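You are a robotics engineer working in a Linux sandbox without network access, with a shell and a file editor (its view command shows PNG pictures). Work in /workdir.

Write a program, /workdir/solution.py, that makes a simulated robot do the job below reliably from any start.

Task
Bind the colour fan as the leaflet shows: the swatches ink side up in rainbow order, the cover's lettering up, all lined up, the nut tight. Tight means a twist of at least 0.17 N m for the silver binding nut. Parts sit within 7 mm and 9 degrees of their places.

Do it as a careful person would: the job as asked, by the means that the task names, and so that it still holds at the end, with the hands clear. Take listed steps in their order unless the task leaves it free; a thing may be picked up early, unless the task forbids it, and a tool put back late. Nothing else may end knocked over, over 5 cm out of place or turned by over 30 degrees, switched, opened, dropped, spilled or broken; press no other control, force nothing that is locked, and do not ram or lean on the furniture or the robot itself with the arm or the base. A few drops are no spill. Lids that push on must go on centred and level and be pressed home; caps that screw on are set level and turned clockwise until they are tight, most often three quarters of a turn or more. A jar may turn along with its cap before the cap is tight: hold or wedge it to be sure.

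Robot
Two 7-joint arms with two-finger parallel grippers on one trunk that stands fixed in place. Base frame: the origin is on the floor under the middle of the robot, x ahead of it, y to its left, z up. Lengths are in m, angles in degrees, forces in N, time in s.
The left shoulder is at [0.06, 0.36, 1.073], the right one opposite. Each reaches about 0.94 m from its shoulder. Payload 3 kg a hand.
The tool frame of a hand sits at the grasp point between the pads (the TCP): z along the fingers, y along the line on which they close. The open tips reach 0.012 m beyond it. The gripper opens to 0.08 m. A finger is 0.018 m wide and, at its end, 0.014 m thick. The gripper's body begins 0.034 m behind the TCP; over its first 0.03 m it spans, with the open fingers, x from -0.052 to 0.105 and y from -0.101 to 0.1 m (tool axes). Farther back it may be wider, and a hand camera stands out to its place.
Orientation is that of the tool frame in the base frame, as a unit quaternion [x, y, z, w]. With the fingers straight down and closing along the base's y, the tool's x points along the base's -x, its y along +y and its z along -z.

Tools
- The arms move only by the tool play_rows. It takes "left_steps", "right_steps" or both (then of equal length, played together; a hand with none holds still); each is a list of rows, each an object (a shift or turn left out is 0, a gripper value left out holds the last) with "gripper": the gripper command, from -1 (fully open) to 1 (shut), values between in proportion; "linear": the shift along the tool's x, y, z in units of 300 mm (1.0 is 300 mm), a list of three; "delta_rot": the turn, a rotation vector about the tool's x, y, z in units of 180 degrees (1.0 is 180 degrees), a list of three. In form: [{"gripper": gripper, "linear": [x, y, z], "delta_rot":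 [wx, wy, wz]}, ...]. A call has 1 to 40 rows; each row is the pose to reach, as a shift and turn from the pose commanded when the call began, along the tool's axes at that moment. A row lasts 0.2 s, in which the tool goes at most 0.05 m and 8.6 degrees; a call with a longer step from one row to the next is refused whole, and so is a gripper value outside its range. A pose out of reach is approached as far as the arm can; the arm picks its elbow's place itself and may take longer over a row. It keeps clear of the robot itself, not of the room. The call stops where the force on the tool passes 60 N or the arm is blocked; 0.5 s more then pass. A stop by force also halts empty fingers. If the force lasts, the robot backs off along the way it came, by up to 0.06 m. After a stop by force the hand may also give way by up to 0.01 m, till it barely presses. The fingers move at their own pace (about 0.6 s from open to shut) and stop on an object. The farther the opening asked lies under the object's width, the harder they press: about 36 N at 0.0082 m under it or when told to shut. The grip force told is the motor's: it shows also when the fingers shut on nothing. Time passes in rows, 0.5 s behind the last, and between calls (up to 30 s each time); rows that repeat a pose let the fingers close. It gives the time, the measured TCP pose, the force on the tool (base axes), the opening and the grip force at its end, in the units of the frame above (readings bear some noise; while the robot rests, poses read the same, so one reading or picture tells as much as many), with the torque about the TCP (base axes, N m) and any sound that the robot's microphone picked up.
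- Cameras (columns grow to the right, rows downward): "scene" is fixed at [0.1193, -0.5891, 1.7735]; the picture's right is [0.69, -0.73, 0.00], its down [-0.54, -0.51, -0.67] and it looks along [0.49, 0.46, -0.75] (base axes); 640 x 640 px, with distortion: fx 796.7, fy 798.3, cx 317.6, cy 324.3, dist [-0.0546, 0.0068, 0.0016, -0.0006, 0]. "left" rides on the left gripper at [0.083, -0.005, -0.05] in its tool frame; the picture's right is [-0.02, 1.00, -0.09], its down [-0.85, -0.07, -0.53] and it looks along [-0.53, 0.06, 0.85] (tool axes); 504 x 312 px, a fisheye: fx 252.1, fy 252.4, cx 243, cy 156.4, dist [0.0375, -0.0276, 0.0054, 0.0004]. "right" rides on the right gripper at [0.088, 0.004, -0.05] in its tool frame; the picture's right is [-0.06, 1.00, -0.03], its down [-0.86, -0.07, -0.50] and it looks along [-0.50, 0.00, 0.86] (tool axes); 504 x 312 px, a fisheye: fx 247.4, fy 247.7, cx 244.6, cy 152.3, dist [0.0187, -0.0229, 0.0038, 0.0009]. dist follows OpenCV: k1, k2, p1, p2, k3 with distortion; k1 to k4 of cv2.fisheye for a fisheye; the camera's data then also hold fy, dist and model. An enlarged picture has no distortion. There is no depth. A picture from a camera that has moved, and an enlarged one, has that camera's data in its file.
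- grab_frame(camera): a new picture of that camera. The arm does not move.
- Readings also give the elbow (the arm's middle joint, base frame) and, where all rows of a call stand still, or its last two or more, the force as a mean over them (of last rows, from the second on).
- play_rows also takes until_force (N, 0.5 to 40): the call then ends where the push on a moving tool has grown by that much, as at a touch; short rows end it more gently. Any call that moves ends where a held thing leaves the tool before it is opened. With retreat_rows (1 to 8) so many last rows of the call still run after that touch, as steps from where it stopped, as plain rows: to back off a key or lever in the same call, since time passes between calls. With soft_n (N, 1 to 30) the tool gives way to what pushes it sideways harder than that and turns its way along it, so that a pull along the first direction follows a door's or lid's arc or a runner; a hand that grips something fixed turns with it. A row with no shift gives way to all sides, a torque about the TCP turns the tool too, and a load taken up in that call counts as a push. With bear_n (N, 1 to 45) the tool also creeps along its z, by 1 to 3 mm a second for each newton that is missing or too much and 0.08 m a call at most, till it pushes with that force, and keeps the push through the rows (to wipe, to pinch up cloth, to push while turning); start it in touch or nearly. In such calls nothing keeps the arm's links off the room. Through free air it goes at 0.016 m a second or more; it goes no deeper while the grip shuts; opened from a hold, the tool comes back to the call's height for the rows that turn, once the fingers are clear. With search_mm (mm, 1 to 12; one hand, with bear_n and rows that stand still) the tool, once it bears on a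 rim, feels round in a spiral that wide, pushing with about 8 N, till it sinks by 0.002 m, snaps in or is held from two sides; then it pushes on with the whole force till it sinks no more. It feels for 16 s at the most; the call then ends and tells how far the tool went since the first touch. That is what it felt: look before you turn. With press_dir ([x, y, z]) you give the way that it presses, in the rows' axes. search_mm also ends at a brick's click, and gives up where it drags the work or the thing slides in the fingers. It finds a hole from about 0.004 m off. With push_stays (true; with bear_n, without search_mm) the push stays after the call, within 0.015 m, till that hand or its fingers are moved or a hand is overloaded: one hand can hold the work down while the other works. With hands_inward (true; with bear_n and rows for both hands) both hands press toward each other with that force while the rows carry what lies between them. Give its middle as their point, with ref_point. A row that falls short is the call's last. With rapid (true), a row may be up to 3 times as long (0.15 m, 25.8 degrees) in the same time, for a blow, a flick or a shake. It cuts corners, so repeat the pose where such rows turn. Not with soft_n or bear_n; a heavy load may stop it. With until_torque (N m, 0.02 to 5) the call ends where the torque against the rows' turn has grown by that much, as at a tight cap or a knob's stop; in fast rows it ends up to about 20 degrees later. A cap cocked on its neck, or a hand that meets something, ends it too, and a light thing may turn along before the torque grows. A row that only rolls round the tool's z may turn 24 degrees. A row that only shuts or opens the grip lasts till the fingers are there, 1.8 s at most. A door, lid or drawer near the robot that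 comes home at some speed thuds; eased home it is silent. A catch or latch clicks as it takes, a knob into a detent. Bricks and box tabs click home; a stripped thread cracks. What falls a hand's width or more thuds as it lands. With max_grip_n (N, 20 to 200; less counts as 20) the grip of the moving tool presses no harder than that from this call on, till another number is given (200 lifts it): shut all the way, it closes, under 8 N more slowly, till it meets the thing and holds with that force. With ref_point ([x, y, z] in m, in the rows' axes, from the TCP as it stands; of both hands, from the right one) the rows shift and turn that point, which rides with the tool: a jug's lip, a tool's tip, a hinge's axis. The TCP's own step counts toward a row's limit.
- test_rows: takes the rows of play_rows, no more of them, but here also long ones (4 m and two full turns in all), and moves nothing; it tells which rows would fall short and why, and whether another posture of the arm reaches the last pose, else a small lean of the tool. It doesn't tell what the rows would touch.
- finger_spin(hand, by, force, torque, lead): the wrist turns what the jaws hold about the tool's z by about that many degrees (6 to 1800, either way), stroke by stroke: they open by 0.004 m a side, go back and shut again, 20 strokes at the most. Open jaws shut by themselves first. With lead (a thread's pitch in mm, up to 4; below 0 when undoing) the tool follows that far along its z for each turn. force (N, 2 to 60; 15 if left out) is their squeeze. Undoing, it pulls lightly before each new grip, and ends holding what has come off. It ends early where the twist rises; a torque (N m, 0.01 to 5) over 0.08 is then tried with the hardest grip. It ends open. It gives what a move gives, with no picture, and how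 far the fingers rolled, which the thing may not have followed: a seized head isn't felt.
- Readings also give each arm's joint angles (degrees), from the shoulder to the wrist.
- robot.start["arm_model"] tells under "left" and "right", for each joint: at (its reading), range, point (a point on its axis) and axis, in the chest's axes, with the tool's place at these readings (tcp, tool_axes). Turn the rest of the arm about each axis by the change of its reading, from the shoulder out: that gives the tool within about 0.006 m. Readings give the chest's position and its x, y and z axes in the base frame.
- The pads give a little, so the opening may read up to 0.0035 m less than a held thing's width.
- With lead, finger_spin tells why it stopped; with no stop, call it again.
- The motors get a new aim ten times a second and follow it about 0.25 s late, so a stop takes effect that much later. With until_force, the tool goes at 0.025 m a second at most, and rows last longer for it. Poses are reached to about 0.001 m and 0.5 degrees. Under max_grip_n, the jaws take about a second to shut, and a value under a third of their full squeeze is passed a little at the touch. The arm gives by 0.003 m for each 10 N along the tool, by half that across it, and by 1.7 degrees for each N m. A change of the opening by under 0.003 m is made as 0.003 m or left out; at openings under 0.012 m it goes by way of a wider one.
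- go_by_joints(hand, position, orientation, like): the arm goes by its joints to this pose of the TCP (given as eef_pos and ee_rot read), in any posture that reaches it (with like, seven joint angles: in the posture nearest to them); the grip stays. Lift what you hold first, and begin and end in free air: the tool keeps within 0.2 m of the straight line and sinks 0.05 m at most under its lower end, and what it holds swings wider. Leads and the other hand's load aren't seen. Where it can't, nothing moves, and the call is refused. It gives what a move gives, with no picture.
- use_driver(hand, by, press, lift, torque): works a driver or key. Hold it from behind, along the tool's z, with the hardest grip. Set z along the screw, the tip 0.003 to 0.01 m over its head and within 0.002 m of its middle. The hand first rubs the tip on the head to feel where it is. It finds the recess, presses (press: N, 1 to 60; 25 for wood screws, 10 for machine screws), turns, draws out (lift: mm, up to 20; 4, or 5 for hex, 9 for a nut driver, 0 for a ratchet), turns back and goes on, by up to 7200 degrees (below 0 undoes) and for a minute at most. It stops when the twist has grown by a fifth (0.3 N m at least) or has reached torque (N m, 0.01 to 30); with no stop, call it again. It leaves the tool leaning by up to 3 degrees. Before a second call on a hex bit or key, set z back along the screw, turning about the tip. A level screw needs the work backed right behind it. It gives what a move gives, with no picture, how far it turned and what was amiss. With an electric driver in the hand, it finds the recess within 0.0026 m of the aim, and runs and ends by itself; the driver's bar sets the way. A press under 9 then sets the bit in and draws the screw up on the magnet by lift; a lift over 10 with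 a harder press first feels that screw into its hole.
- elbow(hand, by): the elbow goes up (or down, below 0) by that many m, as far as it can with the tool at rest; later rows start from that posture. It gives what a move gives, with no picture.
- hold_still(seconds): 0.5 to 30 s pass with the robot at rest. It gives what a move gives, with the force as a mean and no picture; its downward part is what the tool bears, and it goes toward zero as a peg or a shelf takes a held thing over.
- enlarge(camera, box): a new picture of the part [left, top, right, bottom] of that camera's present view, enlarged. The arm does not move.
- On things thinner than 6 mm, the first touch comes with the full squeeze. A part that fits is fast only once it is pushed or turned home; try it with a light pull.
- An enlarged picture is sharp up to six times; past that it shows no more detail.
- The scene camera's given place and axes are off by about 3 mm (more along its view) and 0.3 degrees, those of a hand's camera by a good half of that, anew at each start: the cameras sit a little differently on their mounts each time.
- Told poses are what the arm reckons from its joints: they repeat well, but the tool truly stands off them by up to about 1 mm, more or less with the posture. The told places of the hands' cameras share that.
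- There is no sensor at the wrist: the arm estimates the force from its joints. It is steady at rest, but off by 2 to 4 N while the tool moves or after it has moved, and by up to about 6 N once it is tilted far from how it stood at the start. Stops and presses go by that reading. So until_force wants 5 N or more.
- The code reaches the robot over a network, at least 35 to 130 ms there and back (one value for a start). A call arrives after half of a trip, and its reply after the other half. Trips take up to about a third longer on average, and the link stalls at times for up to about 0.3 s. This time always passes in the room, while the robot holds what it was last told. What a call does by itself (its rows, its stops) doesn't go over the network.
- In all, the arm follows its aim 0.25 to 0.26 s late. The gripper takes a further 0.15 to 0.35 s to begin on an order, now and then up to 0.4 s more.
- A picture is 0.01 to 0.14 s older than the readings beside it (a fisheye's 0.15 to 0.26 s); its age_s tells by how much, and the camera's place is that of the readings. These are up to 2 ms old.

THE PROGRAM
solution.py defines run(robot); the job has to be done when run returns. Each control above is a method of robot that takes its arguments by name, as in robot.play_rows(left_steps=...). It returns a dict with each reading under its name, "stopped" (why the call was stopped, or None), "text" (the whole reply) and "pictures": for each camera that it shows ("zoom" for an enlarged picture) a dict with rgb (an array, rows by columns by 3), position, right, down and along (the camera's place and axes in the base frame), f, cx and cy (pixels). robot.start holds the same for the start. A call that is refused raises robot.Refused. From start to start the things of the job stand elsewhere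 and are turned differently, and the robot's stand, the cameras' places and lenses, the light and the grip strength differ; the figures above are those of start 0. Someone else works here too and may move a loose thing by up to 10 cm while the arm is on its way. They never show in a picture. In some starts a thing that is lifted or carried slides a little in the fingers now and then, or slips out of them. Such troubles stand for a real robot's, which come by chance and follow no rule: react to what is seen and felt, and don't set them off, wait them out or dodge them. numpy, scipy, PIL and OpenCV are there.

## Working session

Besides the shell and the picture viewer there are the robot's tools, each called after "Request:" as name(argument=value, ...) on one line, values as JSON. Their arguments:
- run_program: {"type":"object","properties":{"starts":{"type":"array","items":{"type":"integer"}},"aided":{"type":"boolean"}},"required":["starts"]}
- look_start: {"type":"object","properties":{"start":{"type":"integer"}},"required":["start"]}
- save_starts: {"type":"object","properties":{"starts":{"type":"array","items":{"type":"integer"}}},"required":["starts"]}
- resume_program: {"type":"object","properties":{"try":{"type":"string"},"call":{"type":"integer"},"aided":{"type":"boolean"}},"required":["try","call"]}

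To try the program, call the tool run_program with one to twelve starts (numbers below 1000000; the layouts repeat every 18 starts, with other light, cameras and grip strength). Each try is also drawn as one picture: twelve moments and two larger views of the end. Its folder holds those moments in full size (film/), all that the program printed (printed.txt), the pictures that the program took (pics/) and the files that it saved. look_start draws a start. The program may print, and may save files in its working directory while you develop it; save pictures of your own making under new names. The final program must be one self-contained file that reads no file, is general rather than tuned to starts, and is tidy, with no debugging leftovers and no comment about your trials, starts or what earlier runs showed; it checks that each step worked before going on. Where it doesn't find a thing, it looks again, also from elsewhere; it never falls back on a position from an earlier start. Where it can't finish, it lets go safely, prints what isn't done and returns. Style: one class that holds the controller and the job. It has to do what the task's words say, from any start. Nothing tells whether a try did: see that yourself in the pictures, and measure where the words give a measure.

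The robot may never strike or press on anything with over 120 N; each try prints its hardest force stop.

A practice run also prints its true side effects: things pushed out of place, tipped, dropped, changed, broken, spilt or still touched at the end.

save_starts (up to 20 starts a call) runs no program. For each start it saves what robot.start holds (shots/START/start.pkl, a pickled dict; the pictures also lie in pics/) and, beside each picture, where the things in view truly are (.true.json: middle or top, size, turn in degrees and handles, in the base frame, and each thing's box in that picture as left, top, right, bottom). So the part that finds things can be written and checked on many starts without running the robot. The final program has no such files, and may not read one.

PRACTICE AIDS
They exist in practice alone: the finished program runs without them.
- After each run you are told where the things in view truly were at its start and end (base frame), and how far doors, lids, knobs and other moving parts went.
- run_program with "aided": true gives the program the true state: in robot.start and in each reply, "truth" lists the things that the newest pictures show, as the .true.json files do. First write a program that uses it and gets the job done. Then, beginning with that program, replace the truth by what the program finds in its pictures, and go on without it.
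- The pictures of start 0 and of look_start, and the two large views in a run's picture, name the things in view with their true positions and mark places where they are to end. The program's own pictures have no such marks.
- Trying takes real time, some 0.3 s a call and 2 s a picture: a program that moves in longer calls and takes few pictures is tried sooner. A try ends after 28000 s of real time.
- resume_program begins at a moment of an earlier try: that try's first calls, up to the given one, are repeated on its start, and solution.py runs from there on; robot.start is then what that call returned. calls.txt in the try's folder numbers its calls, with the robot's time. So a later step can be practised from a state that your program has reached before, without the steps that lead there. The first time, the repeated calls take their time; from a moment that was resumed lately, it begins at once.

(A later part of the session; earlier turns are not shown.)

```bash
cd /workdir && sed -n 420,740p src/f_class.py
```

```text
        again = fit_nut([view], part, 0.006) if part.name == NUT else self.settle([view], fit_plate([view], part))
        if again.support < (0.2 if part.name == NUT else 0.6) or np.linalg.norm(again.p - part.p) > 0.006:
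            raise Trouble(f"the {part.name} is not where it was")
        part = self.parts[part.name] = again
        pose = absolute(part, grip)
        self.move(hand, shifted(pose, -0.02 * pose.R[:, 2]), 0.008)
        self.feel(hand, pose, 0.002)
        if relative(self.tool(hand), pose).p[2] > grip.spare + 0.0005:
            raise Trouble(f"the fingers did not get beside the {part.name}")
        width = self.jaws(hand, max(0.0, grip.width - 0.012))
        if abs(width + 0.001 - grip.width) > 0.003:
            self.jaws(hand, grip.opening)
            raise Trouble(f"the fingers missed the {part.name}")
        self.failed_grips.pop()
        if part.name in ORDER and part.name not in self.stacked:
            self.gauge(hand)
        self.lift(hand, part)
        return hand

    def gauge(self, hand):
        """Takes the parts' scale from the width of the plates that the fingers have held."""
        self.widths.append(self.opening(hand) + PAD_GIVE * self.reading[f"{hand}_grasp_force"])
        self.scale = float(np.median(self.widths)) / WIDTH
        for part in self.parts.values():
            part.scale = self.scale

    def lift(self, hand, part):
        self.handled.add(part.name)
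        self.held[hand] = frame(**{**vars(relative(self.tool(hand), part)), "width": self.opening(hand)})
        self.move(hand, shifted(self.aim[hand], 0.012 * UP), 0.004)
        self.rise(hand)

    def release(self, hand, gap=0.005):
        load, self.held[hand] = self.held[hand], None
        self.parts[load.name] = absolute(self.tool(hand), load)
        self.jaws(hand, load.width + 2 * gap)
        self.move(hand, shifted(self.aim[hand], 0.015 * UP), 0.005)
        self.rise(hand)

    def put_down(self, hand, spot=None):
        """Sets what a hand holds on the table: at a given spot, or nearby where it is easy to take again."""
        def cost(pose):
            again = absolute(pose, frame([0, 0, 0], FLIP))
            return 2 * strain(hand, self.holding_at(hand, pose)) + 2 * min(strain(either, again) for either in HANDS)

        if spot is None:
            part = absolute(self.tool(hand), self.held[hand])
            spot = self.choose_spot(part, heading(part.R) + np.array([0, -30, 30, -60, 60]), cost)
        pose = self.holding_at(hand, spot)
        self.travel(hand, shifted(pose, 0.045 * UP))
        self.feel(hand, shifted(pose, -0.005 * UP), 0.003)
        self.release(hand)

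    def check_load(self, hand):
        """Looks how a part lies in the hand. Gives the view, with the part masked out."""
        view, load = self.look(hand), self.held[hand]
        part = (fit_held_nut if load.name == NUT else fit_held_plate)(view, absolute(view.tool, load))
        if part is None:
            raise Trouble(f"the {load.name} does not lie in the hand as it should")
        self.held[hand] = frame(**{**vars(relative(view.tool, part)), "width": load.width})
        return view

    def push(self, plate):
        """Pushes a plate to where the fingers can get at it."""
        pushes = [relative(plate, push) for push in plate_pushes(plate)]
        obstacles, outlook = self.obstacles(plate.name), {}
        for push in pushes:
            if tuple(push.way) not in outlook:
                moved = shifted(plate, push.way)
                grip = self.choose_grip(moved, self.single_grips(moved), (0.003,))
                blocked = (beyond(moved, obstacles) < 0) & (beyond(plate, obstacles) > 0) & (obstacles[:, 2] > plate.p[2])
                outlook[tuple(push.way)] = (grip.cost if grip else 12) + 6 * blocked.any()
            push.cost += outlook[tuple(push.way)]
        push = self.choose_grip(plate, pushes, (0.003, 0.001))
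        if push is None:
            raise Trouble(f"the fingers cannot get at the {plate.name}")
        hand, start = push.hand, absolute(plate, push)
        self.failed_grips.append(start)
        self.jaws(hand, 0.0)
        self.travel(hand, shifted(start, 0.025 * UP))
        if not self.feel(hand, start, 0.002):
            self.move(hand, shifted(self.aim[hand], 0.001 * UP))
        self.move(hand, shifted(self.aim[hand], push.way + 0.006 * unit(push.way)), 0.003, until_force=8)
        self.move(hand, shifted(self.aim[hand], 0.002 * UP - 0.003 * unit(push.way)))
        self.rise(hand)

    def fetch(self, name):
        """Takes a part so that it can go on the post, by way of a push or a free spot of the table if need be."""
        for _ in range(6):
            part = self.find(name)
            if name == NUT:
                grip = self.choose_grip(part, round_grips(0.0115 * UP, 2 * NUT_RADIUS * self.scale), (0.008, 0.004))
                if grip is None:
                    raise Trouble("the fingers cannot get at the nut")
            else:
                grip = self.choose_grip(part, self.single_grips(part), (0.004, 0.0027, 0.0016))
                if grip is None or grip.cost > 9:
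                    self.push(part)
                    continue
            hand = self.take(part, grip)
            self.check_load(hand)
            if can_thread(self.held[hand], 0.003):
                return hand
            self.put_down(hand)
        raise Trouble(f"no good hold on the {name} was found")

    # Stacking

    def take_stack(self, extra):
        """Takes the stack by its post, or by its sides once the nut is on."""
        if self.nut_on:
            hand = self.line_up(self.side_poses(), extra)
            self.lift(hand, self.top)
            return hand
        height = max(POST_TOP * self.scale - self.stack_height() - 0.003, 0.012)
        grips = round_grips(np.array([HOLE_X * self.scale, 0, height]), 2 * POST_SHAPE[0, 0] * self.scale)
        grip = self.choose_grip(self.top, grips, (0.008,), extra)
        if grip is None:
            raise Trouble("the back cover is out of reach")
        return self.take(self.top, grip)

    def place_stack(self):
        """Carries the stack to where both arms can work on it, unless it lies there already."""
        def work_cost(pose):
            return 3 * self.work_strain(pose) ** 2

        for attempt in range(4):
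            top = self.find(self.stacked[-1])
            headings = [yaw for yaw in STACK_HEADINGS if not self.nut_on or yaw * heading(top.R) >= 0]
            spot, room = self.choose_spot(top, headings, work_cost), self.room(top.name)
            if work_cost(top) + self.cramp(room, top) < work_cost(spot) + self.cramp(room, spot) + 1.0 + attempt:
                return
            hand = self.take_stack(lambda either, pose: min(5.0, strain(either, absolute(spot, relative(top, pose)))))
            if strain(hand, self.holding_at(hand, spot)) > 1:
                spot = self.choose_spot(spot, [*headings, heading(top.R)],
                                        lambda pose: min(9.0, work_cost(pose)) + strain(hand, self.holding_at(hand, pose)))
            self.put_down(hand, spot)
        raise Trouble("the back cover does not stay where both arms reach it")

    def over_post(self, hand, post, height, back=0.0, across=0.0):
        """The tool pose that holds a part lined up with the stack, its hole's lower rim over or beside the post's top."""
        load, axes = self.held[hand], levelled(self.top).R
        if not can_thread(load, 0.006):
            raise Trouble(f"the {load.name} has slid in the fingers")
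        tool = axes @ load.R.T
        if angle_between(tool, self.aim[hand].R) < 1:
            tool = self.aim[hand].R
        return frame(post + axes @ [-back, across, height] - tool @ mouth(load), tool)

    def fit_post(self, views, guess, reach):
        return fit_shape(views, guess, round_outline(POST_SHAPE * self.scale, above=-0.01), (reach, reach, 0.0016))

    def sight_post(self, views):
        """Fits the stack and its post to views. Gives the post's top, or None if the stack is not there."""
        top = fit_plate(views, levelled(self.top), freedom="level")
        if top.support < 0.45:
            return None
        self.parts[top.name] = top
        guess = place(top, [HOLE_X * self.scale, 0, POST_TOP * self.scale - self.stack_height()])
        near, far = (self.fit_post(views, guess, reach) for reach in (0.0008, 0.004))
        post = far if far.support > near.support + 0.08 else near
        if post.support > 0.45:
            return post.p
        return guess if top.support > 0.55 and post.support > 0.2 else None

    def locate_post(self, hand):
        """Looks at the post past the side of the part in hand and past its end, keeping away from the table's edge."""
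        back = 0.05 if self.held[hand].name == NUT else 0.0
        self.travel(hand, self.over_post(hand, self.post(), 0.012, back, np.copysign(0.042, self.top.R[0, 1])))
        first = self.check_load(hand)
        self.move(hand, self.over_post(hand, self.post(), 0.012, back + 0.036), settle=2)
        post = self.sight_post([first, self.check_load(hand)])
        if post is None:
            self.stack_moved = True
            self.rise(hand, 0.2)
            self.note([self.check_load(hand)], self.top.name)
            raise Trouble("the stack is not where it was")
        return post

    def aim_at_post(self, hand):
        """Brings the hole of the part in hand just over the post. Gives the post's top."""
        post, lag = self.locate_post(hand), np.zeros(3)
        self.move(hand, self.over_post(hand, post, 0.012))
        for _ in range(4):
            self.move(hand, shifted(self.over_post(hand, post, 0.007), lag), 0.006)
            self.move(hand, shifted(self.over_post(hand, post, 0.0018), lag), 0.002, settle=1)
            miss = post - mouth(absolute(self.check_load(hand).tool, self.held[hand]))
            if np.linalg.norm(miss[:2]) < 0.0004:
                break
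            lag = (self.aim[hand].p - self.over_post(hand, post, 0).p + 0.85 * miss) * [1, 1, 0]
        return post

    def thread(self, hand):
        """Lowers the plate in hand over the post and onto the stack."""
        for _ in range(5):
            post = self.aim_at_post(hand)
            free = self.feel(hand, shifted(self.aim[hand], -0.009 * UP), 0.001)
            plate = absolute(self.check_load(hand).tool, self.held[hand])
            if free and place(plate, [HOLE_X * self.scale, 0, 0])[2] < post[2] - 0.001:
                drop = plate.p[2] - self.table - self.stack_height() - THICKNESS[plate.name] * self.scale
                self.feel(hand, shifted(self.aim[hand], -drop * UP), 0.002)
                return
            self.move(hand, shifted(self.aim[hand], 0.018 * UP), 0.003)
        raise Trouble("the hole did not go over the post")

    def prepare_stack(self):
        if self.stack_moved or self.work_strain(self.top) > 1:
            self.place_stack()
            self.stack_moved = False
        if abs(self.skew) > MAX_SKEW:
            self.square()

    def on_post(self, plate):
        """Whether the last view shows the post in a plate's hole, at either of its ends."""
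        for yaw in (0, 180) if plate.name in self.handled else ():
            end = frame(**{**vars(plate), "R": plate.R @ turn("z", yaw)})
            off = mouth(end) - self.post()
            needed = np.interp(np.linalg.norm(off[:2]), [0.005, 0.008, 0.11, 0.15], [0.28, 0.47, 0.5, 1.0])
            if off[2] < -0.002 and self.fit_post([self.last_view], mouth(end) - off[2] * UP, 0.0016).support > needed:
                plate.R = end.R
                return True
        return False

    def press_down(self):
        """Strips what hangs on the post down onto the stack, with a finger on each side of the post."""
        centre = np.array([HOLE_X * self.scale, 0, TIP])
        grips = [grip for grip in round_grips(centre, 0.01) if grip.cost == 0]
        grip = self.choose_grip(shifted(self.top, 0.05 * UP), grips, (0.003,))
        if grip is None:
            raise Trouble("the post is out of reach")
        pose = absolute(self.top, grip)
        self.jaws(grip.hand, grip.opening)
        self.travel(grip.hand, shifted(pose, (self.post()[2] - self.top.p[2] + 0.003) * UP))
        self.feel(grip.hand, pose, 0.002)
        self.rise(grip.hand)

    def look_at_laid(self, hand, name):
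        """Looks at a plate that was just let go over the stack."""
        self.rise(hand, 0.11)
        view = self.look(hand)
        rough = fit_plate([view], self.parts[name], (0.012, 0.008, 0.005, 0.003))
        plate = self.laid_flat([view], rough, self.stack_height() + THICKNESS[name] * self.scale)
        if plate.support < 0.5 or plate.misfit > 0.035:
            return self.find(name)
        self.parts[name] = plate
        return plate

    def add_plate(self, name):
        """Puts one more plate on the post and checks that it lies on the stack."""
        plate = self.find(name) if name in self.handled else None
        if plate is None or not self.on_post(plate):
            self.prepare_stack()
            hand = self.fetch(name)
            self.thread(hand)
            self.release(hand)
            plate = self.look_at_laid(hand, name)
            if not self.on_post(plate):
                self.stack_moved = True
                raise Trouble(f"the {name} did not stay on the post")
        if mouth(plate)[2] > self.table + self.stack_height() + 0.005:
            self.press_down()
            raise Trouble(f"the {name} does not lie flat on the stack")
        self.skew += wrap(heading(plate.R) - heading(self.top.R))
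        if abs(self.skew) > MAX_SKEW:
            hole, plate.R = mouth(plate), turn("z", -self.skew) @ levelled(plate).R
            plate.p[:2] += (hole - mouth(plate))[:2]
        self.stacked.append(name)
        self.failed_grips.clear()

#NUT
    # The job

    def let_go(self):
        """Opens fingers that hold the fan, lifts the hands clear and puts down what they carry."""
        for hand in HANDS:
            if not self.held[hand] and self.reading[f"{hand}_grasp_force"] > 5 and self.opening(hand) > 0.004:
                self.jaws(hand, max(self.room_to_open[hand], self.opening(hand) + 0.008))
        upper, lower = sorted(HANDS, key=lambda hand: -self.aim[hand].p[2])
        if np.linalg.norm(self.aim[upper].p - self.aim[lower].p) < 0.25:
            self.park(upper)
        for hand in (lower, upper):
            self.rise(hand)
            if self.held[hand]:
                self.put_down(hand)

    def persist(self, step, *arguments):
        """Does a step, beginning it anew when it runs into trouble. Gives the last trouble if it never works."""
        trouble = None
        for _ in range(8):
            try:
                if trouble:
                    self.let_go()
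                step(*arguments)
                return None
            except Trouble as error:
                trouble = error
        return trouble

    def run(self):
        steps = [("finding the parts", self.survey), ("placing the back cover", self.place_stack),
                 *((f"adding the {name}", self.add_plate, name) for name in ORDER),
                 ("binding the fan with the nut", self.bind)]
        for index, (_, *step) in enumerate(steps):
            trouble = self.persist(*step)
            if trouble:
                print(f"Stopped because {trouble}. Not done: {', '.join(step[0] for step in steps[index:])}.")
                break
        self.persist(self.let_go)
        for hand in HANDS:
            self.persist(self.park, hand)


def run(robot):
    FanBinder(robot).run()
```

```bash
cd /workdir && cat src/d_find.py src/c_round.py && cat dev.py && cat rep.sh rel.sh seat.sh
```

```text
def overhead(views, kind, points):
    """The share of a colour class at points, as a mean over the views that show them."""
    pixels = [project(view, points) for view in views]
    total = sum(sample(view.share[kind] * view.clear, at) for view, at in zip(views, pixels))
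    return total / np.maximum(sum(sample(view.clear, at) for view, at in zip(views, pixels)), 0.5)


def swatch_level(views, area):
    """The height at which the views agree best about where the swatches' colours are."""
    colours = [view.tint[..., :2] * (view.clear * sum(view.share[name] for name in ORDER[:-1]))[..., None] for view in views]

    def agreement(z):
        points = area[::2, ::2] * [1, 1, 0] + z * UP
        maps = np.array([seen(view, image, points) for view, image in zip(views, colours)])
        return np.sum(maps.sum(0) ** 2) / np.sum(maps ** 2)
    return max(np.arange(*WORK_HEIGHTS, 0.004), key=agreement)


def face(plate, margin=0.0):
    """Points all over a plate's top face."""
    halves = np.array([LENGTH, WIDTH]) * plate.scale / 2 + margin
    return place(plate, lattice(*(np.linspace(-half, half, round(half / 0.002) + 1) for half in halves), [0]).reshape(-1, 3))


def beyond(plate, points):
    """How far points lie outside of a plate's outline."""
    return (np.abs((points - plate.p) @ plate.R)[..., :2] - np.array([LENGTH, WIDTH]) * plate.scale / 2).max(-1)


def showing(views, points, part=0.4):
    return [view for view in views if seen(view, view.clear, points).mean() > part]


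def at_level(view, part, height):
    """A part, moved along the line of sight to a known height."""
    return shifted(part, (part.p - view.p) * (height - part.p[2]) / (part.p[2] - view.p[2]))


def best_pattern(image, area, radius, yaws, pattern):
    """Where and how turned a map is highest on the first mask of a pattern and lowest on its second."""
    cells = lattice(*2 * [np.arange(-round(radius / CELL), round(radius / CELL) + 1) * CELL], [0])[:, :, 0]
    masks = (pattern(*np.moveaxis(cells @ turn("z", yaw), -1, 0)[:2]) for yaw in yaws)
    scores = np.array([cv2.filter2D(image, -1, on / on.sum() - off / off.sum(), borderType=cv2.BORDER_CONSTANT)
                       for on, off in masks])
    best = np.unravel_index(scores.argmax(), scores.shape)
    return frame(area[best[1:]], turn("z", yaws[best[0]]), score=float(scores[best]))


def find_leaflet(views, area):
    """A frame on the leaflet's lower edge, with x pointing behind it."""
    def edge(x, y):
        return (np.abs(x - 0.009) < 0.009) & (np.abs(y) < 0.2), (np.abs(x + 0.007) < 0.007) & (np.abs(y) < 0.2)
    leaflet = best_pattern(overhead(views, "pale", area), area, 0.205, np.arange(-45, 46, 1.5), edge)
    return leaflet if leaflet.score > 0.15 else None


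def find_plate(views, name, area, allowed, scale):
    """The plate of that name, if the views show it in the allowed cells of an area."""
    def rectangle(x, y):
        outside = np.maximum(np.abs(x) - LENGTH * scale / 2, np.abs(y) - WIDTH * scale / 2)
        return outside < 0, np.abs(outside - 0.006) < 0.004

    share = overhead(views, PAINT[name], area) * allowed
    for _ in range(4):
        spot = best_pattern(share, area, 0.08, np.arange(0, 180, 7.5), rectangle)
        plate = frame(spot.p, spot.R, name=name, scale=scale)
        near = showing(views, face(plate))
        if spot.score < 0.2 or not near:
            break
        share[beyond(plate, area) < 0.004] = 0
        plate = fit_plate(near, plate, (0.012, 0.012, 0.008, 0.005, 0.003, 0.0015, 0.001))
        if plate.support > 0.5 and plate.R[2, 2] > 0.7 and overhead(near, PAINT[name], face(plate)).mean() > 0.4:
            plate = tell_ends(near, plate)
            if plate.name == name:
                return plate
    return None


def tell_ends(views, plate):
    """Turns a plate's frame toward its hole or post, and tells the two covers apart."""
    def hole(end):
        def rim(_, centre):
            return centre + HOLE_RADIUS * end.scale * ring(32) @ end.R.T, np.cross(UP, ring(32)) @ end.R.T
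        return fit_shape(views, place(end, [HOLE_X * end.scale, 0, 0]), rim, (0.0016, 0.0008, 0)).support

    def lettering(end):
        strip = place(end, lattice(np.arange(-50, -15), np.arange(-4, 5), [0]) * 0.001 * end.scale)
        return np.mean([np.log((seen(view, view.rgb, strip)[..., 2].mean() + 8)
                               / (np.median(seen(view, view.rgb, face(end))[:, 2]) + 8)) for view in views])

    def brass(end):
        thread = [HOLE_X, 0, POST_TOP - THICKNESS[BACK]] + lattice([-2, 2], [-2, 2], np.arange(-11, 1)) * 0.001
        return sum(overhead(views, kind, place(end, thread * end.scale)).mean() for kind in ("yellow", "orange", "wood"))

    views = showing(views, face(plate), 0.9) or views
    ends = [frame(plate.p, plate.R @ turn("z", yaw), name=plate.name, scale=plate.scale, support=plate.support)
            for yaw in (0, 180)]
    if PAINT[plate.name] != "brown":
        return max(ends, key=hole)
    lettered = max(map(lettering, ends)) > 0.25
    cover = max(ends, key=lettering if lettered else brass)
    cover.name = ORDER[-1] if lettered else BACK
    return cover


def fit_nut(views, nut, reach):
    """Shifts an upright nut sideways until its rim encloses the pale dome."""
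    spots = nut.p + lattice(*2 * [np.arange(-reach, reach, 0.0004)], [0]).reshape(-1, 3) @ nut.R.T
    rims = [overhead(views, "pale", spots[:, None] + (size * NUT_RADIUS * ring(32) + NUT_RIM * UP) @ nut.R.T * nut.scale)
            for size in (0.75, 0.88, 1.02, 1.15)]
    scores = np.mean(rims[0] + rims[1] - rims[2] - rims[3], axis=1) / 2
    return frame(spots[scores.argmax()], nut.R, name=NUT, scale=nut.scale, support=float(scores.max()))


def find_nut(views, area, allowed, scale):
    """The nut, as a frame at the middle of its base, if it stands in the allowed cells of an area of the table."""
    radii = np.linalg.norm(lattice(*2 * [np.arange(-9, 10) * CELL], [0])[:, :, 0], axis=-1)
    pale = cv2.filter2D(overhead(views, "pale", area + NUT_RIM * scale * UP), -1, (radii < 0.01) / np.sum(radii < 0.01))
    score = (pale - cv2.dilate(pale, np.uint8(np.abs(radii - 0.026) < 0.002))) * allowed
    nuts = {}
    while score.max() > 0.15:
        spot = area[np.unravel_index(score.argmax(), score.shape)]
        nut = fit_nut(views, frame(spot, np.eye(3), scale=scale), 0.005)
        if nut.support > 0.12:
            nuts[nut.support * score.max() ** 0.5] = nut
        score[np.linalg.norm(area - spot, axis=-1) < 0.02] = 0
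    return nuts[max(nuts)] if nuts else None


def fit_held_plate(view, plate):
    """The pose of a plate in the fingers, or None. It is then masked out of the view."""
    kept, slid = (fit_plate([view], fit_plate([view], plate, reaches), (0.001, 0.0005), with_hole=True)
                  for reaches in ((0.008, 0.004, 0.002), (0.025, 0.015, 0.01, 0.006, 0.004, 0.002)))
    best = slid if slid.support > kept.support + 0.04 else kept
    hide(view, np.concatenate([face(best, 0.002) - depth * best.R[:, 2] for depth in (0, 0.004)]))
    return best if best.support > 0.55 else None


def fit_held_nut(view, nut):
    """The pose of the nut in the fingers, or None. It keeps its depth in them unless it has clearly slid."""
    outline = round_outline(NUT_SHAPE * nut.scale, nut.R)
    kept, slid = (fit_shape([unmasked(view)], nut.p, outline, reach) for reach in ((0.003, 0.003, 0), [0.0072] * 3))
    best = slid if slid.support > kept.support + 0.035 else kept
    axes = nut.R @ turn("z", heading(nut.R.T @ view.tool.R))
    hide(view, outline(view, best.p)[0])
    return frame(best.p, axes, name=NUT, scale=nut.scale, support=best.support) if best.support > 0.25 else None


def round_outline(profile, axes=np.eye(3), above=-1.0):
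    """The outline of a turned shape, given as (radius, height) pairs, without what lies under `above`."""
    def outline(view, base):
        points = base + np.concatenate([radius * ring(40) + height * UP for radius, height in profile]) @ axes.T
        hull = cv2.convexHull(project(view, points).astype(np.float32), returnPoints=False)[:, 0]
        corners = points[np.r_[hull, hull[0]]]
        way = np.r_[0, np.cumsum(np.linalg.norm(np.diff(project(view, corners), axis=0), axis=1))]
        points = np.stack([np.interp(np.arange(64) * way[-1] / 64, way, corners[:, k]) for k in range(3)], 1)
        keep = (points - base) @ axes[:, 2] > above
        return points[keep], unit(np.roll(points, -1, 0) - np.roll(points, 1, 0))[keep]
    return outline


def pad_outline(view, tcp):
    """Points on the edges of the hand's own black pads, and the directions of those edges."""
    edges = PAD_EDGES + [0, view.opening / 2, 0]
    edges = np.concatenate([edges, edges[:, ::-1] * [1, -1, 1]])
    points = np.linspace(edges[:, 0], edges[:, 1], 10).reshape(-1, 3)
    return tcp + points @ view.tool.R.T, np.tile(unit(edges[:, 1] - edges[:, 0]), (10, 1)) @ view.tool.R.T


def edge_match(view, points, directions, shifts, blur, dark):
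    """For each shift of an outline, how well edges of the picture run along it (0 to 1)."""
    smooth = cv2.GaussianBlur(np.log(view.rgb + 20), (0, 0), blur)
    pixels = project(view, points + shifts[:, None])
    gx, gy = (sample(cv2.Sobel(smooth, cv2.CV_32F, *order) * view.clear[..., None], pixels) * (blur + 1) / 8
              for order in ((1, 0), (0, 1)))
    tx, ty = unit(project(view, points + 1e-4 * directions) - project(view, points)).T[..., None]
    across = np.maximum(gy * tx - gx * ty, 0 if dark else -np.inf)
    edge = np.maximum(np.linalg.norm(across, axis=-1) - 1.5 * np.linalg.norm(gx * tx + gy * ty, axis=-1), 0)
    return (edge / (edge + 0.15)).mean(1)


def fit_shape(views, guess, outline, reach, dark=False):
    """Finds the place, within reach (x, y, z) of a guess, at which a shape's outline fits the views best."""
    best, reach = np.array(guess, float), np.array(reach, float)
    for step in (0.0008, 0.0003, 0.0001):
        shifts = lattice(*(np.arange(-round(r / step), round(r / step) + 1) * step for r in reach)).reshape(-1, 3)
        scores = np.zeros(len(shifts))
        for view in views:
            blur = max(0.5, 0.4 * step * view.focal[0] / np.linalg.norm(best - view.p))
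            scores += edge_match(view, *outline(view, best), shifts, float(blur), dark) / len(views)
        best = best + shifts[scores.argmax()]
        reach = np.minimum(reach, 1.5 * step)
    return frame(best, np.eye(3), support=float(scores.max()))


import pickle, sys, time, traceback
LOG=open('log.txt','w')
def log(*a): print(*a,file=LOG,flush=True)
def mm(v): return '['+' '.join(f'{x*1e3:.1f}' for x in v)+']'
def show(x):
    if isinstance(x,SimpleNamespace):
        if hasattr(x,'rgb'): return f'v{x.n}'
        return f"<{getattr(x,'name','')}{mm(x.p)} h{heading(x.R):.1f} t{tilt(x):.1f}"+''.join(f" {k[:3]}={getattr(x,k):.3g}" for k in('support','misfit','cost','opening') if hasattr(x,k))+(' '+x.hand if hasattr(x,'hand') else '')+'>'
    if isinstance(x,np.ndarray) and x.shape==(3,): return mm(x)
    if isinstance(x,(list,tuple)): return '('+','.join(map(show,x))+')'
    if isinstance(x,float): return f'{x:.4g}'
    return str(x) if isinstance(x,(str,int,bool,np.bool_,type(None))) else '.'
class Dev(FanBinder):
    troubles=0
    def __init__(s,robot):
        super().__init__(robot); s.n=0; s.calls=0; s.T={}; s.depth=0; Dev.t0=s.reading['clock']
    def call(s,control,**kw):
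        if s.reading['clock']-s.t0>1150 or s.troubles>7: raise SystemError('cut off')
        s.calls+=1; r=super().call(control,**kw)
        for t in r.get('truth',[]): s.T[t['name'].replace('fan ','').replace(' swatch','').replace('silver binding ','')]=t
        if control=='enlarge': s.pic=r['pictures']['zoom']
        elif 'left_eef_pos' not in r: pass
        else:
            h=kw.get('hand') or ('left' if 'left_steps' in kw else 'right'); t=s.tool(h)
            log(' '*s.depth+f"#{s.calls} {control} {h} {mm(t.p)} y{heading(t.R@DOWN):.1f} t{tilt(t):.1f} F{r[h+'_contact_force']} Mz{r[h+'_moment'][2]} w{r[h+'_width']} g{r[h+'_grasp_force']} J{r[h+'_joint angles'][2]:.0f} @{r['clock']} {(r['stopped'] or '')[:200]}"+''.join(' SHORT '+l for l in r['text'].split('\n') if 'out of reach' in l)+""+(' TEXT '+' / '.join(l for l in r['text'].split('\n') if not l.startswith(('left_','right_','chest','clock'))) if control!='play_rows' or 'search_mm' in kw else '')+''.join(f' SOUND {v}' for k,v in r.items() if 'sound' in k or 'heard' in k or 'micro' in k))
        return r
    def look(s,hand):
        v=super().look(hand); s.n+=1; v.n=s.n
        pic=dict(s.pic); rgb=pic.pop('rgb'); cv2.imwrite(f'v{s.n:03d}.jpg',np.asarray(rgb,np.uint8)[:,:,::-1],[cv2.IMWRITE_JPEG_QUALITY,95,cv2.IMWRITE_JPEG_SAMPLING_FACTOR,0x111111])
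        with open('views.pkl','ab') as f: pickle.dump((s.n,pic,frame(v.p,v.R),v.tool,v.opening,hand,s.held[hand]),f)
        return v
    def rel(s,hand):
        s.T={}; s.call('grab_frame',camera=hand)
        if NUT in s.T and BACK in s.T: log('   REL nut',(s.T[NUT]['yaw']-s.T[BACK]['yaw'])%360,'cover',wrap(s.T['front cover']['yaw']-s.T[BACK]['yaw']),s.T[NUT]['foot_top_z'],s.T[NUT]['centre'],s.T[NUT]['tilt'],'Mz',s.reading[hand+'_moment'][2])
    def roll(s,hand,degrees,step=23.5,**k):
        r=super().roll(hand,degrees,step,**k)
        if step<5 or r or k.get('max_grip_n',200)<200: s.rel(hand)
        return r
    def seat(s,hand):
        super().seat(hand); log('   SUNK',mm([s.post()[2]-absolute(s.tool(hand),s.held[hand]).p[2]])); s.rel(hand)
    def aim_at_post(s,hand):
        s.lastpost=super().aim_at_post(hand); return s.lastpost
    def nut_gap(s,hand,m):
        r=super().nut_gap(hand,m); s.rel(hand); return r
    def survey(s):
        super().survey(); log('SURVEY',s.table,s.scale,{h:mm(e) for h,e in s.camera_error.items()},[n for n in (BACK,*ORDER,NUT) if n not in s.parts])
        if BACK in s.T: log('TRUE',s.T[BACK]['foot_top_z'][0],s.T[BACK]['size'][0]/0.12)
    def persist(s,step,*a):
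        r=super().persist(step,*a); s.save(); return r
    def save(s):
        with open('states.pkl','ab') as f: pickle.dump({k:v for k,v in vars(s).items() if k not in('robot','pic','area','reading','last_view')},f)
        log('SAVED',s.calls,s.stacked[-1],round(s.scale,3))
def traced(name):
    f=getattr(Dev,name)
    def g(s,*a,**k):
        if name in OPEN: log(' '*s.depth+name.upper(),*map(show,a))
        s.depth+=1
        try: r=f(s,*a,**k)
        except Trouble as e:
            if not hasattr(e,'seen'): e.seen=1; Dev.troubles+='slip' not in str(e); log('TROUBLE',name,e,'#',s.calls,'v',s.n)
            raise
        finally: s.depth-=1
        more=''
        if name=='check_load': more=show(s.held[a[0]])
        if name=='find' and a[0] in s.T: t=s.T[a[0]]; more=f"true {t['centre']} {wrap(t['yaw']+180)} {t['tilt']}"
        if name=='sight_post': more=show(s.top)+mm(place(s.top,[HOLE_X*s.scale,0,0]))
        if r is not None: log(' '*s.depth+name,'->',show(r),f'v{s.n}',more)
        return r
    setattr(Dev,name,g)
OPEN=('take','put_down','push','fetch','place_stack','thread','add_plate','square','seat','tighten','bind','press_down','screw')
for _n in OPEN+('find','nut_gap','nut_is_on','sight_cover','choose_grip','choose_spot','check_load','sight_post','on_post','fan_comes_along','look_at_laid'):
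    if hasattr(Dev,_n): traced(_n)
def run(robot):
    t=time.time(); d=Dev(robot)
    try: d.run()
    except Exception: log('CRASH',traceback.format_exc()); d.save()
    log('END',d.reading['clock'],round(time.time()-t),round(time.process_time()),d.stacked)
for d in runs/$1_start*; do echo "== $d"; head -1 $d/printed.txt | cut -c1-100; grep -E "SURVEY|^TRUE|TROUBLE|^END|CRASH|SOUND|Error|PUSH|SQUARE|PRESS_DOWN|nut_gap|SHORT|SUNK|comes_along|SAVED [0-9]* red" $d/log.txt | sed "s/\['back cover.*'\(.*\)'\]/\1/; s/{'left.*}//; s/\(\.[0-9]\{4\}\)[0-9]*/\1/g; s/^ *//" | cut -c1-110 | head -${2:-16} | tr '\n' '|'; echo " putdowns $(grep -c PUT_DOWN $d/log.txt) sights $(grep -c 'sight_post' $d/log.txt)"; done
grep REL runs/$1/log.txt | awk '{gsub(/[\[\],]/,""); printf "%d/%s/%s ", $3,substr($6,3),$NF}' | cut -c1-${2:-900}; echo
sed -n '/FETCH nut/,/SUNK/p' runs/$1/log.txt | grep -E "check_load|sight_post|find ->|comes|STOP|stopped|TEXT|SUNK|TROUBLE" | sed 's/play_rows //; s/ Mz.*@[0-9.]*//; s/stopped in row \([0-9]*\) ([a-z ]*): the/STOP/; s/^ *//; s/force on.*//' | cut -c1-${2:-105} | head -${3:-40}
```

```bash
cd /workdir && for s in 67 69 57 71 56 66 70 43 45; do echo "== $s"; bash rel.sh 038_start$s 700; done
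```

```text
== 67
167/775/-0.14 281/767/-0.04 281/767/-0.14 281/767/0.02 280/767/0.36 273/767/0.32 267/767/0.28 261/767/0.36 255/767/0.44 255/767/0.35 255/767/0.17 255/767/0.12 255/767/0.45 255/767/-0.05 255/767/0.39 251/767/0.55 247/767/0.31 247/767/0.31 247/767/0.24 247/767/0.16 246/767/0.45 246/767/0.43 246/767/0.27 246/767/0.12 244/767/-0.35 244/767/0.16 243/767/0.23 244/767/0.12 244/767/0.4 243/767/0.23 243/767/0.28 243/767/0.1 243/767/0.28 243/767/0.35 243/767/0.33 243/767/0.12 243/767/-0.01 242/767/0.2 243/767/0.07 242/767/0.22 242/767/0.27 242/767/0.22 242/767/0.11 242/767/0.19 242/767/0.37 242/767/0.27 242/767/0.2 246/767/-0.25 246/767/0.09 246/767/0.07 246/767/0.21 246/767/0.57 246/767/0.33 246/767/

== 69
82/784/0.18 294/777/-0.03 294/777/0.17 292/777/0.31 292/777/0.3 291/777/0.24 291/777/0.22 292/777/0.58 291/777/0.46 291/777/0.25 291/777/-0.02 292/777/0.38 292/777/0.34 291/777/0.31 291/777/0.46 292/777/0.25 291/777/0.09 291/777/0.18 292/777/0.43 292/777/0.3 291/777/0.22 291/777/0.18 292/777/0.48 292/777/0.35 299/777/-0.17 299/777/-0.03 293/777/0.23 291/777/0.37 291/777/0.25 291/777/0.17 291/777/0.5 291/777/0.39 291/777/0.14 292/777/0.0 291/777/0.31 291/777/0.22 292/777/0.14 291/777/0.45 291/777/0.18 292/777/0.05 292/777/0.17 291/777/0.51 291/777/0.38 292/777/0.3 291/777/0.17 291/777/0.58 291/777/0.45 304/777/0.03 304/777/0.03 303/777/0.26 303/777/0.11 301/777/0.28 295/777/0.24 291/777/0.48 

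== 57
159/778/-0.08 353/772/-0.01 352/772/-0.19 345/772/0.08 339/772/0.01 333/772/0.16 326/772/0.19 319/772/0.36 319/772/-0.08 

== 71
49/783/0.08 79/777/0.04 79/777/0.03 79/777/0.66 79/777/0.22 

== 56
134/787/-0.05 309/777/-0.33 308/777/0.01 308/778/0.03 309/778/0.14 304/777/0.26 298/777/0.24 291/777/0.42 285/777/0.25 278/777/0.26 272/777/0.46 272/777/-0.2 

== 66
43/775/0.06 254/769/-0.28 255/769/0.17 255/769/0.33 252/769/0.48 251/769/0.31 251/769/-0.01 

== 70
25/787/0.16 107/779/-0.19 108/779/-0.2 105/779/0.31 99/779/0.49 93/779/0.35 86/779/0.24 80/779/0.37 77/779/0.48 78/779/-0.09 

== 43
12/776/0.1 230/767/-0.24 230/767/-0.1 228/767/0.36 222/767/0.52 216/767/0.52 216/767/0.11 

== 45
104/791/0.06 171/784/-0.3 170/784/0.1 165/784/0.33 158/784/0.44 155/784/0.49 154/784/0.36 154/783/0.16 
```

```bash
cd /workdir && grep -n "SCREW" runs/038_start67/log.txt | head -2; sed -n '/SCREW/,$p' runs/038_start67/log.txt | sed 's/play_rows //; s/^ *//' | cut -c1-140 | sed -n '1,8p;60,100p'
```

```text
473:  SCREW right <[670.7 -31.4 781.7] h-112.4 t0.0>
806:  SCREW right <[677.5 -25.6 781.7] h-116.6 t0.0>
SCREW right <[670.7 -31.4 781.7] h-112.4 t0.0>
#380 right [670.3 -31.3 781.8] y57.4 t0.2 F[1.2, 0.2, 1.6] Mz0.11 w0.0409 g0.1 J21 @565.0 
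#381 right [670.6 -30.8 782.1] y103.0 t0.3 F[1.8, 1.3, 0.4] Mz-0.02 w0.022 g61.1 J28 @567.9 
#382 right [670.2 -30.8 782.1] y32.8 t0.2 F[1.6, 1.8, 1.2] Mz0.04 w0.022 g60.7 J17 @569.3 
#383 right [670.4 -30.9 782.1] y102.6 t0.0 F[2.6, -0.6, 0.1] Mz-0.09 w0.0224 g62.5 J28 @572.3 
#384 right [670.0 -30.8 782.1] y32.6 t0.1 F[0.9, 1.9, 0.0] Mz0.09 w0.0224 g61.8 J17 @574.2 
#385 right [670.6 -31.0 781.9] y102.5 t0.0 F[2.1, 0.4, 0.4] Mz0.15 w0.022 g59.6 J29 @577.2 
#386 right [670.2 -30.7 781.9] y32.6 t0.2 F[1.2, 1.5, 0.0] Mz0.06 w0.022 g59.7 J16 @578.7 
#438 right [670.4 -30.9 782.7] y32.4 t0.2 F[0.0, 0.8, 1.3] Mz-0.04 w0.0217 g62.3 J19 @693.4 
#439 right [670.7 -30.9 782.4] y102.8 t0.3 F[0.6, 0.5, 0.4] Mz0.05 w0.022 g62.1 J30 @696.4 
#440 right [670.3 -30.6 782.5] y32.3 t0.2 F[-0.4, 0.2, 0.5] Mz-0.07 w0.022 g62.1 J19 @697.8 
#441 right [670.1 -31.1 782.0] y103.0 t0.1 F[1.2, 1.1, 0.5] Mz0.18 w0.0217 g59.5 J30 @700.8 
#442 right [669.9 -30.9 782.1] y33.0 t0.1 F[1.4, 0.4, 0.3] Mz-0.04 w0.0217 g59.5 J19 @702.2 
#443 right [670.2 -30.4 782.5] y102.6 t0.1 F[1.6, 0.5, -0.7] Mz0.14 w0.022 g62.1 J30 @705.3 
#444 right [670.3 -30.6 782.6] y32.6 t0.2 F[0.9, 0.7, -0.7] Mz0.07 w0.022 g61.8 J19 @706.7 
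#445 right [670.1 -31.0 782.1] y102.6 t0.1 F[1.1, 1.5, -0.2] Mz0.06 w0.022 g62.1 J30 @709.4 
#446 right [669.8 -30.7 782.1] y32.6 t0.3 F[0.2, 0.8, 0.2] Mz0.13 w0.022 g62.1 J19 @710.8 
#447 right [670.2 -30.6 782.8] y102.5 t0.2 F[2.7, 1.9, 0.8] Mz0.11 w0.0217 g59.8 J31 @713.8 
#448 right [669.5 -30.6 783.0] y32.8 t0.4 F[-0.8, 2.2, 2.4] Mz0.32 w0.0217 g59.5 J19 @715.2 
#449 right [670.4 -31.5 781.9] y101.9 t0.1 F[2.0, 0.7, 1.0] Mz-0.14 w0.022 g62.3 J30 @718.2 
#450 right [670.1 -30.1 781.9] y94.5 t0.1 F[1.4, 0.1, 1.1] Mz-0.04 w0.0217 g61.9 J29 @719.2 stopped in row 2 (right hand): the torque grew b
REL nut 281.0 cover 0.0 [0.767, 0.784] [0.67, -0.03, 0.776] 0 Mz -0.04
#452 right [670.0 -30.1 782.0] y103.0 t0.1 F[0.1, 0.3, 0.8] Mz-0.14 w0.022 g36.7 J30 @721.9 
REL nut 281.0 cover 0.0 [0.767, 0.784] [0.67, -0.03, 0.776] 0 Mz -0.14
#454 right [669.8 -30.2 782.0] y96.0 t0.2 F[1.6, 0.3, 1.0] Mz0.02 w0.022 g34.2 J29 @723.0 
REL nut 281.0 cover 0.0 [0.767, 0.784] [0.67, -0.03, 0.776] 0 Mz 0.02
#456 right [669.5 -30.2 782.0] y89.5 t0.2 F[1.0, 0.5, -0.2] Mz0.36 w0.022 g34.4 J28 @724.2 
REL nut 280.0 cover 0.0 [0.767, 0.784] [0.67, -0.029, 0.776] 0 Mz 0.36
#458 right [669.8 -30.0 782.0] y82.1 t0.1 F[-1.2, -0.3, 0.0] Mz0.32 w0.022 g34.8 J26 @725.3 
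REL nut 273.0 cover 0.0 [0.767, 0.784] [0.67, -0.029, 0.776] 0 Mz 0.32
#460 right [669.5 -30.3 782.0] y75.6 t0.1 F[0.0, 0.8, 0.3] Mz0.28 w0.022 g34.8 J25 @726.5 
REL nut 267.0 cover -1.0 [0.767, 0.784] [0.67, -0.03, 0.776] 0 Mz 0.28
#462 right [669.8 -29.9 782.0] y68.7 t0.1 F[-1.3, 0.3, 0.4] Mz0.36 w0.022 g34.8 J24 @727.6 
REL nut 261.0 cover -1.0 [0.767, 0.784] [0.67, -0.029, 0.776] 0 Mz 0.36
#464 right [669.4 -30.0 782.0] y61.3 t0.2 F[-0.8, 0.7, -0.6] Mz0.44 w0.022 g35.1 J23 @728.8 
REL nut 255.0 cover -1.0 [0.767, 0.784] [0.67, -0.03, 0.776] 0 Mz 0.44
#466 right [669.9 -30.3 782.1] y54.3 t0.3 F[-0.3, 2.8, -0.7] Mz0.35 w0.0224 g36.6 J21 @729.9 
REL nut 255.0 cover -1.0 [0.767, 0.784] [0.67, -0.03, 0.776] 0 Mz 0.35
#468 right [670.0 -30.0 782.0] y47.0 t0.1 F[-1.8, 1.7, 0.6] Mz0.17 w0.022 g36.2 J20 @731.1 
REL nut 255.0 cover -1.0 [0.767, 0.784] [0.67, -0.03, 0.776] 0 Mz 0.17
#470 right [669.7 -30.5 782.1] y40.1 t0.0 F[-0.3, 1.7, 0.5] Mz0.12 w0.022 g35.0 J19 @732.3 
REL nut 255.0 cover 0.0 [0.767, 0.784] [0.67, -0.03, 0.776] 0 Mz 0.12
#472 right [669.5 -29.7 782.1] y33.5 t0.0 F[-0.1, 1.2, -0.6] Mz0.45 w0.022 g34.9 J18 @733.4 
REL nut 255.0 cover -1.0 [0.767, 0.784] [0.67, -0.03, 0.776] 0 Mz 0.45
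#474 right [670.6 -30.2 782.0] y32.9 t0.0 F[0.2, 1.8, -0.2] Mz0.06 w0.035 g0.0 J17 @734.8 
#475 right [671.2 -31.8 781.9] y67.2 t0.3 F[0.2, 1.3, 0.4] Mz0.11 w0.035 g0.1 J24 @736.4 
#476 right [670.8 -32.1 782.0] y102.3 t0.1 F[0.7, 0.8, -0.2] Mz-0.05 w0.022 g36.7 J30 @739.2 
REL nut 255.0 cover -1.0 [0.767, 0.784] [0.67, -0.03, 0.775] 0 Mz -0.05
#478 right [670.8 -32.1 782.0] y96.0 t0.3 F[-1.1, -0.2, -0.1] Mz0.39 w0.022 g36.6 J29 @740.4 
```

```bash
cd /workdir && bash seat.sh 038_start50 150 60; cat t_log.py
```

```text
find -> <nut[615.6 392.8 730.8] h0.0 t0.0 sup=0.582> v113 true [0.617, 0.393, 0.74] -86.0 0
check_load -> v115 v115 <nut[0.5 0.2 13.2] h-0.0 t0.0 sup=0.592>
#477 left [663.7 158.6 820.7] y-24.2 t0.1 F[-0.2, -0.1, -0.4] STOP held thing left the tool; the commanded pose is now the measured one
TROUBLE seat the nut slipped out of the fingers # 477 v 115
find -> <front cover[649.0 26.9 764.9] h-110.7 t0.0 sup=0.977 mis=0.00375> v116 true [0.65, 0.027, 0.763] -110.0 0
find -> <nut[672.6 164.8 730.8] h0.0 t0.0 sup=0.571> v117 true [0.674, 0.165, 0.74] 63.0 0
check_load -> v119 v119 <nut[-1.2 0.2 14.5] h0.0 t0.2 sup=0.477>
check_load -> v120 v120 <nut[-0.9 -0.0 14.5] h0.0 t0.2 sup=0.331>
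check_load -> v121 v121 <nut[-1.0 0.0 14.5] h0.0 t0.2 sup=0.342>
sight_post -> [640.4 1.9 776.2] v121 <front cover[656.5 44.5 764.5] h-110.6 t0.0 sup=0.632>[640.4 1.9 764.5]
check_load -> v122 v122 <nut[-0.9 0.1 14.5] h0.0 t0.2 sup=0.392>
check_load -> v123 v123 <nut[-0.9 0.1 14.5] h0.0 t0.2 sup=0.397>
check_load -> v124 v124 <nut[-1.0 0.0 14.5] h0.0 t0.2 sup=0.427>
fan_comes_along -> False v124 
check_load -> v125 v125 <nut[-0.8 -0.0 14.5] h0.0 t0.2 sup=0.336>
check_load -> v126 v126 <nut[-0.9 -0.0 14.5] h0.0 t0.2 sup=0.339>
sight_post -> [640.0 0.8 776.5] v126 <front cover[656.2 43.3 764.8] h-110.8 t0.0 sup=0.578>[640.0 0.8 764.8]
check_load -> v127 v127 <nut[-0.9 0.1 14.5] h0.0 t0.2 sup=0.4>
check_load -> v128 v128 <nut[-0.9 0.1 14.5] h0.0 t0.2 sup=0.4>
check_load -> v129 v129 <nut[-0.8 0.2 14.5] h0.0 t0.2 sup=0.392>
#526 left [642.4 0.7 779.3] y71.4 t0.6 F[-3.2, -0.4, 9.0]  TEXT left joints allow a turn about the tool's z of: [340.0, -40.0] / the left tool went si
check_load -> v130 v130 <nut[-0.9 0.1 14.5] h0.0 t0.2 sup=0.432>
fan_comes_along -> False v130 
check_load -> v131 v131 <nut[-0.9 -0.1 14.5] h0.0 t0.2 sup=0.324>
check_load -> v132 v132 <nut[-0.9 -0.0 14.5] h0.0 t0.2 sup=0.352>
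sight_post -> [641.2 0.6 775.8] v132 <front cover[662.9 40.6 764.1] h-118.5 t0.0 sup=0.629>[641.2 0.6 764.1]
check_load -> v133 v133 <nut[0.9 -0.1 13.1] h0.0 t0.2 sup=0.431>
check_load -> v134 v134 <nut[1.1 -0.1 13.1] h0.0 t0.2 sup=0.425>
check_load -> v135 v135 <nut[1.1 -0.1 13.1] h0.0 t0.2 sup=0.433>
#547 left [643.2 1.9 779.5] y61.1 t0.1 F[-2.5, -0.7, 7.9]  TEXT left joints allow a turn about the tool's z of: [330.0, -50.0] / the left tool went si
check_load -> v136 v136 <nut[1.2 -0.1 13.1] h0.0 t0.2 sup=0.426>
fan_comes_along -> False v136 
check_load -> v137 v137 <nut[1.3 -0.3 13.1] h0.0 t0.2 sup=0.294>
check_load -> v138 v138 <nut[1.1 -0.2 13.1] h0.0 t0.2 sup=0.29>
check_load -> v139 v139 <nut[0.8 -0.3 13.1] h0.0 t0.2 sup=0.314>
TROUBLE seat the stack is not where it was # 557 v 139
#560 left [640.5 117.7 745.2] y61.1 t0.1 F[-0.5, 0.1, -0.2] STOP 
#561 left [640.5 118.0 745.3] y61.6 t0.4 F[0.4, -0.4, -0.1] STOP 
find -> <front cover[658.8 19.1 764.9] h-125.7 t0.0 sup=0.983 mis=0.00108> v140 true [0.659, 0.019, 0.763] -126.0 0
find -> <front cover[658.2 19.4 764.9] h-125.9 t0.0 sup=0.991 mis=0.00555> v141 true [0.659, 0.019, 0.763] -126.0 0
#580 right [652.2 -15.1 780.7] y70.2 t0.3 F[0.4, -1.2, -2.5] STOP 
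#581 right [652.5 -15.4 779.9] y70.3 t0.6 F[2.2, -2.0, -0.6] STOP 
find -> <front cover[667.3 26.4 764.9] h-110.2 t0.0 sup=0.969 mis=0.00463> v143 true [0.668, 0.026, 0.763] -110.0 0
find -> <nut[639.8 117.6 730.8] h0.0 t0.0 sup=0.595> v144 true [0.641, 0.118, 0.74] -52.0 0
#595 left [641.4 117.7 766.6] y-179.8 t0.4 F[0.0, 0.3, 0.7] STOP 
#596 left [641.4 117.3 766.6] y-179.9 t0.3 F[0.3, -0.3, -0.5] STOP 
TROUBLE take the fingers did not get beside the nut # 596 v 145
find -> <front cover[666.9 25.5 764.9] h-110.5 t0.0 sup=0.961 mis=0.00493> v146 true [0.668, 0.026, 0.763] -110.0 0
find -> <nut[639.8 118.0 730.8] h0.0 t0.0 sup=0.602> v147 true [0.641, 0.118, 0.74] -52.0 0
check_load -> v149 v149 <nut[0.5 -0.1 14.8] h-0.0 t0.1 sup=0.426>
check_load -> v150 v150 <nut[0.8 0.3 14.8] h-0.0 t0.1 sup=0.328>
check_load -> v151 v151 <nut[0.7 0.1 14.8] h-0.0 t0.1 sup=0.395>
sight_post -> [651.2 -18.4 776.2] v151 <front cover[667.3 24.5 764.6] h-110.4 t0.0 sup=0.898>[651.5 -18.2 764.6]
check_load -> v152 v152 <nut[0.5 0.3 14.8] h-0.0 t0.1 sup=0.437>
#621 left [651.6 -17.5 789.4] y69.8 t0.1 F[-0.4, 0.2, -0.4] STOP 
#622 left [651.7 -17.5 789.4] y69.8 t0.1 F[-0.2, 0.2, -0.4] STOP 
SUNK [2.1]
import pickle,cv2,numpy as np
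from core import *
import core
def states(run):
    out=[]
    with open(f'runs/{run}/states.pkl','rb') as f:
        while True:
            try: out.append(pickle.load(f))
            except EOFError: return out
def ctl(run,k=-1):
    s=FanBinder.__new__(FanBinder); vars(s).update(states(run)[k])
    s.area=lattice(np.arange(*WORK_DEPTHS, CELL), np.arange(*WORK_WIDTHS, CELL), [s.table])[:, :, 0]
    return s
def raw(run):
    out={}
    with open(f'runs/{run}/views.pkl','rb') as f:
        while True:
            try: t=pickle.load(f); out[t[0]]=t
            except EOFError: return out
def getview(run,n,s=None):
    s=s or ctl(run); _,pic,cam,tool,op,hand,held=raw(run)[n]
    pic=dict(pic,rgb=cv2.imread(f'runs/{run}/v{n:03d}.jpg')[:,:,::-1])
    if n<=6: cam=shifted(cam,-tool.R@s.camera_error[hand])
    v=make_view(pic,cam,tool,op,s.area[::3,::3][s.bare[::3,::3]]); v.hand=hand; v.held=held; v.n=n; v.im=np.ascontiguousarray(pic['rgb'][:,:,::-1]); return v
def dots(v,pts,col=(0,0,255),im=None,k=1):
    for p in project(v,np.asarray(pts).reshape(-1,3)): cv2.circle(v.im if im is None else im,tuple(int(x) for x in np.round(((p+.5)*k-.5)*8)),8,col,-1,cv2.LINE_AA,3)
```

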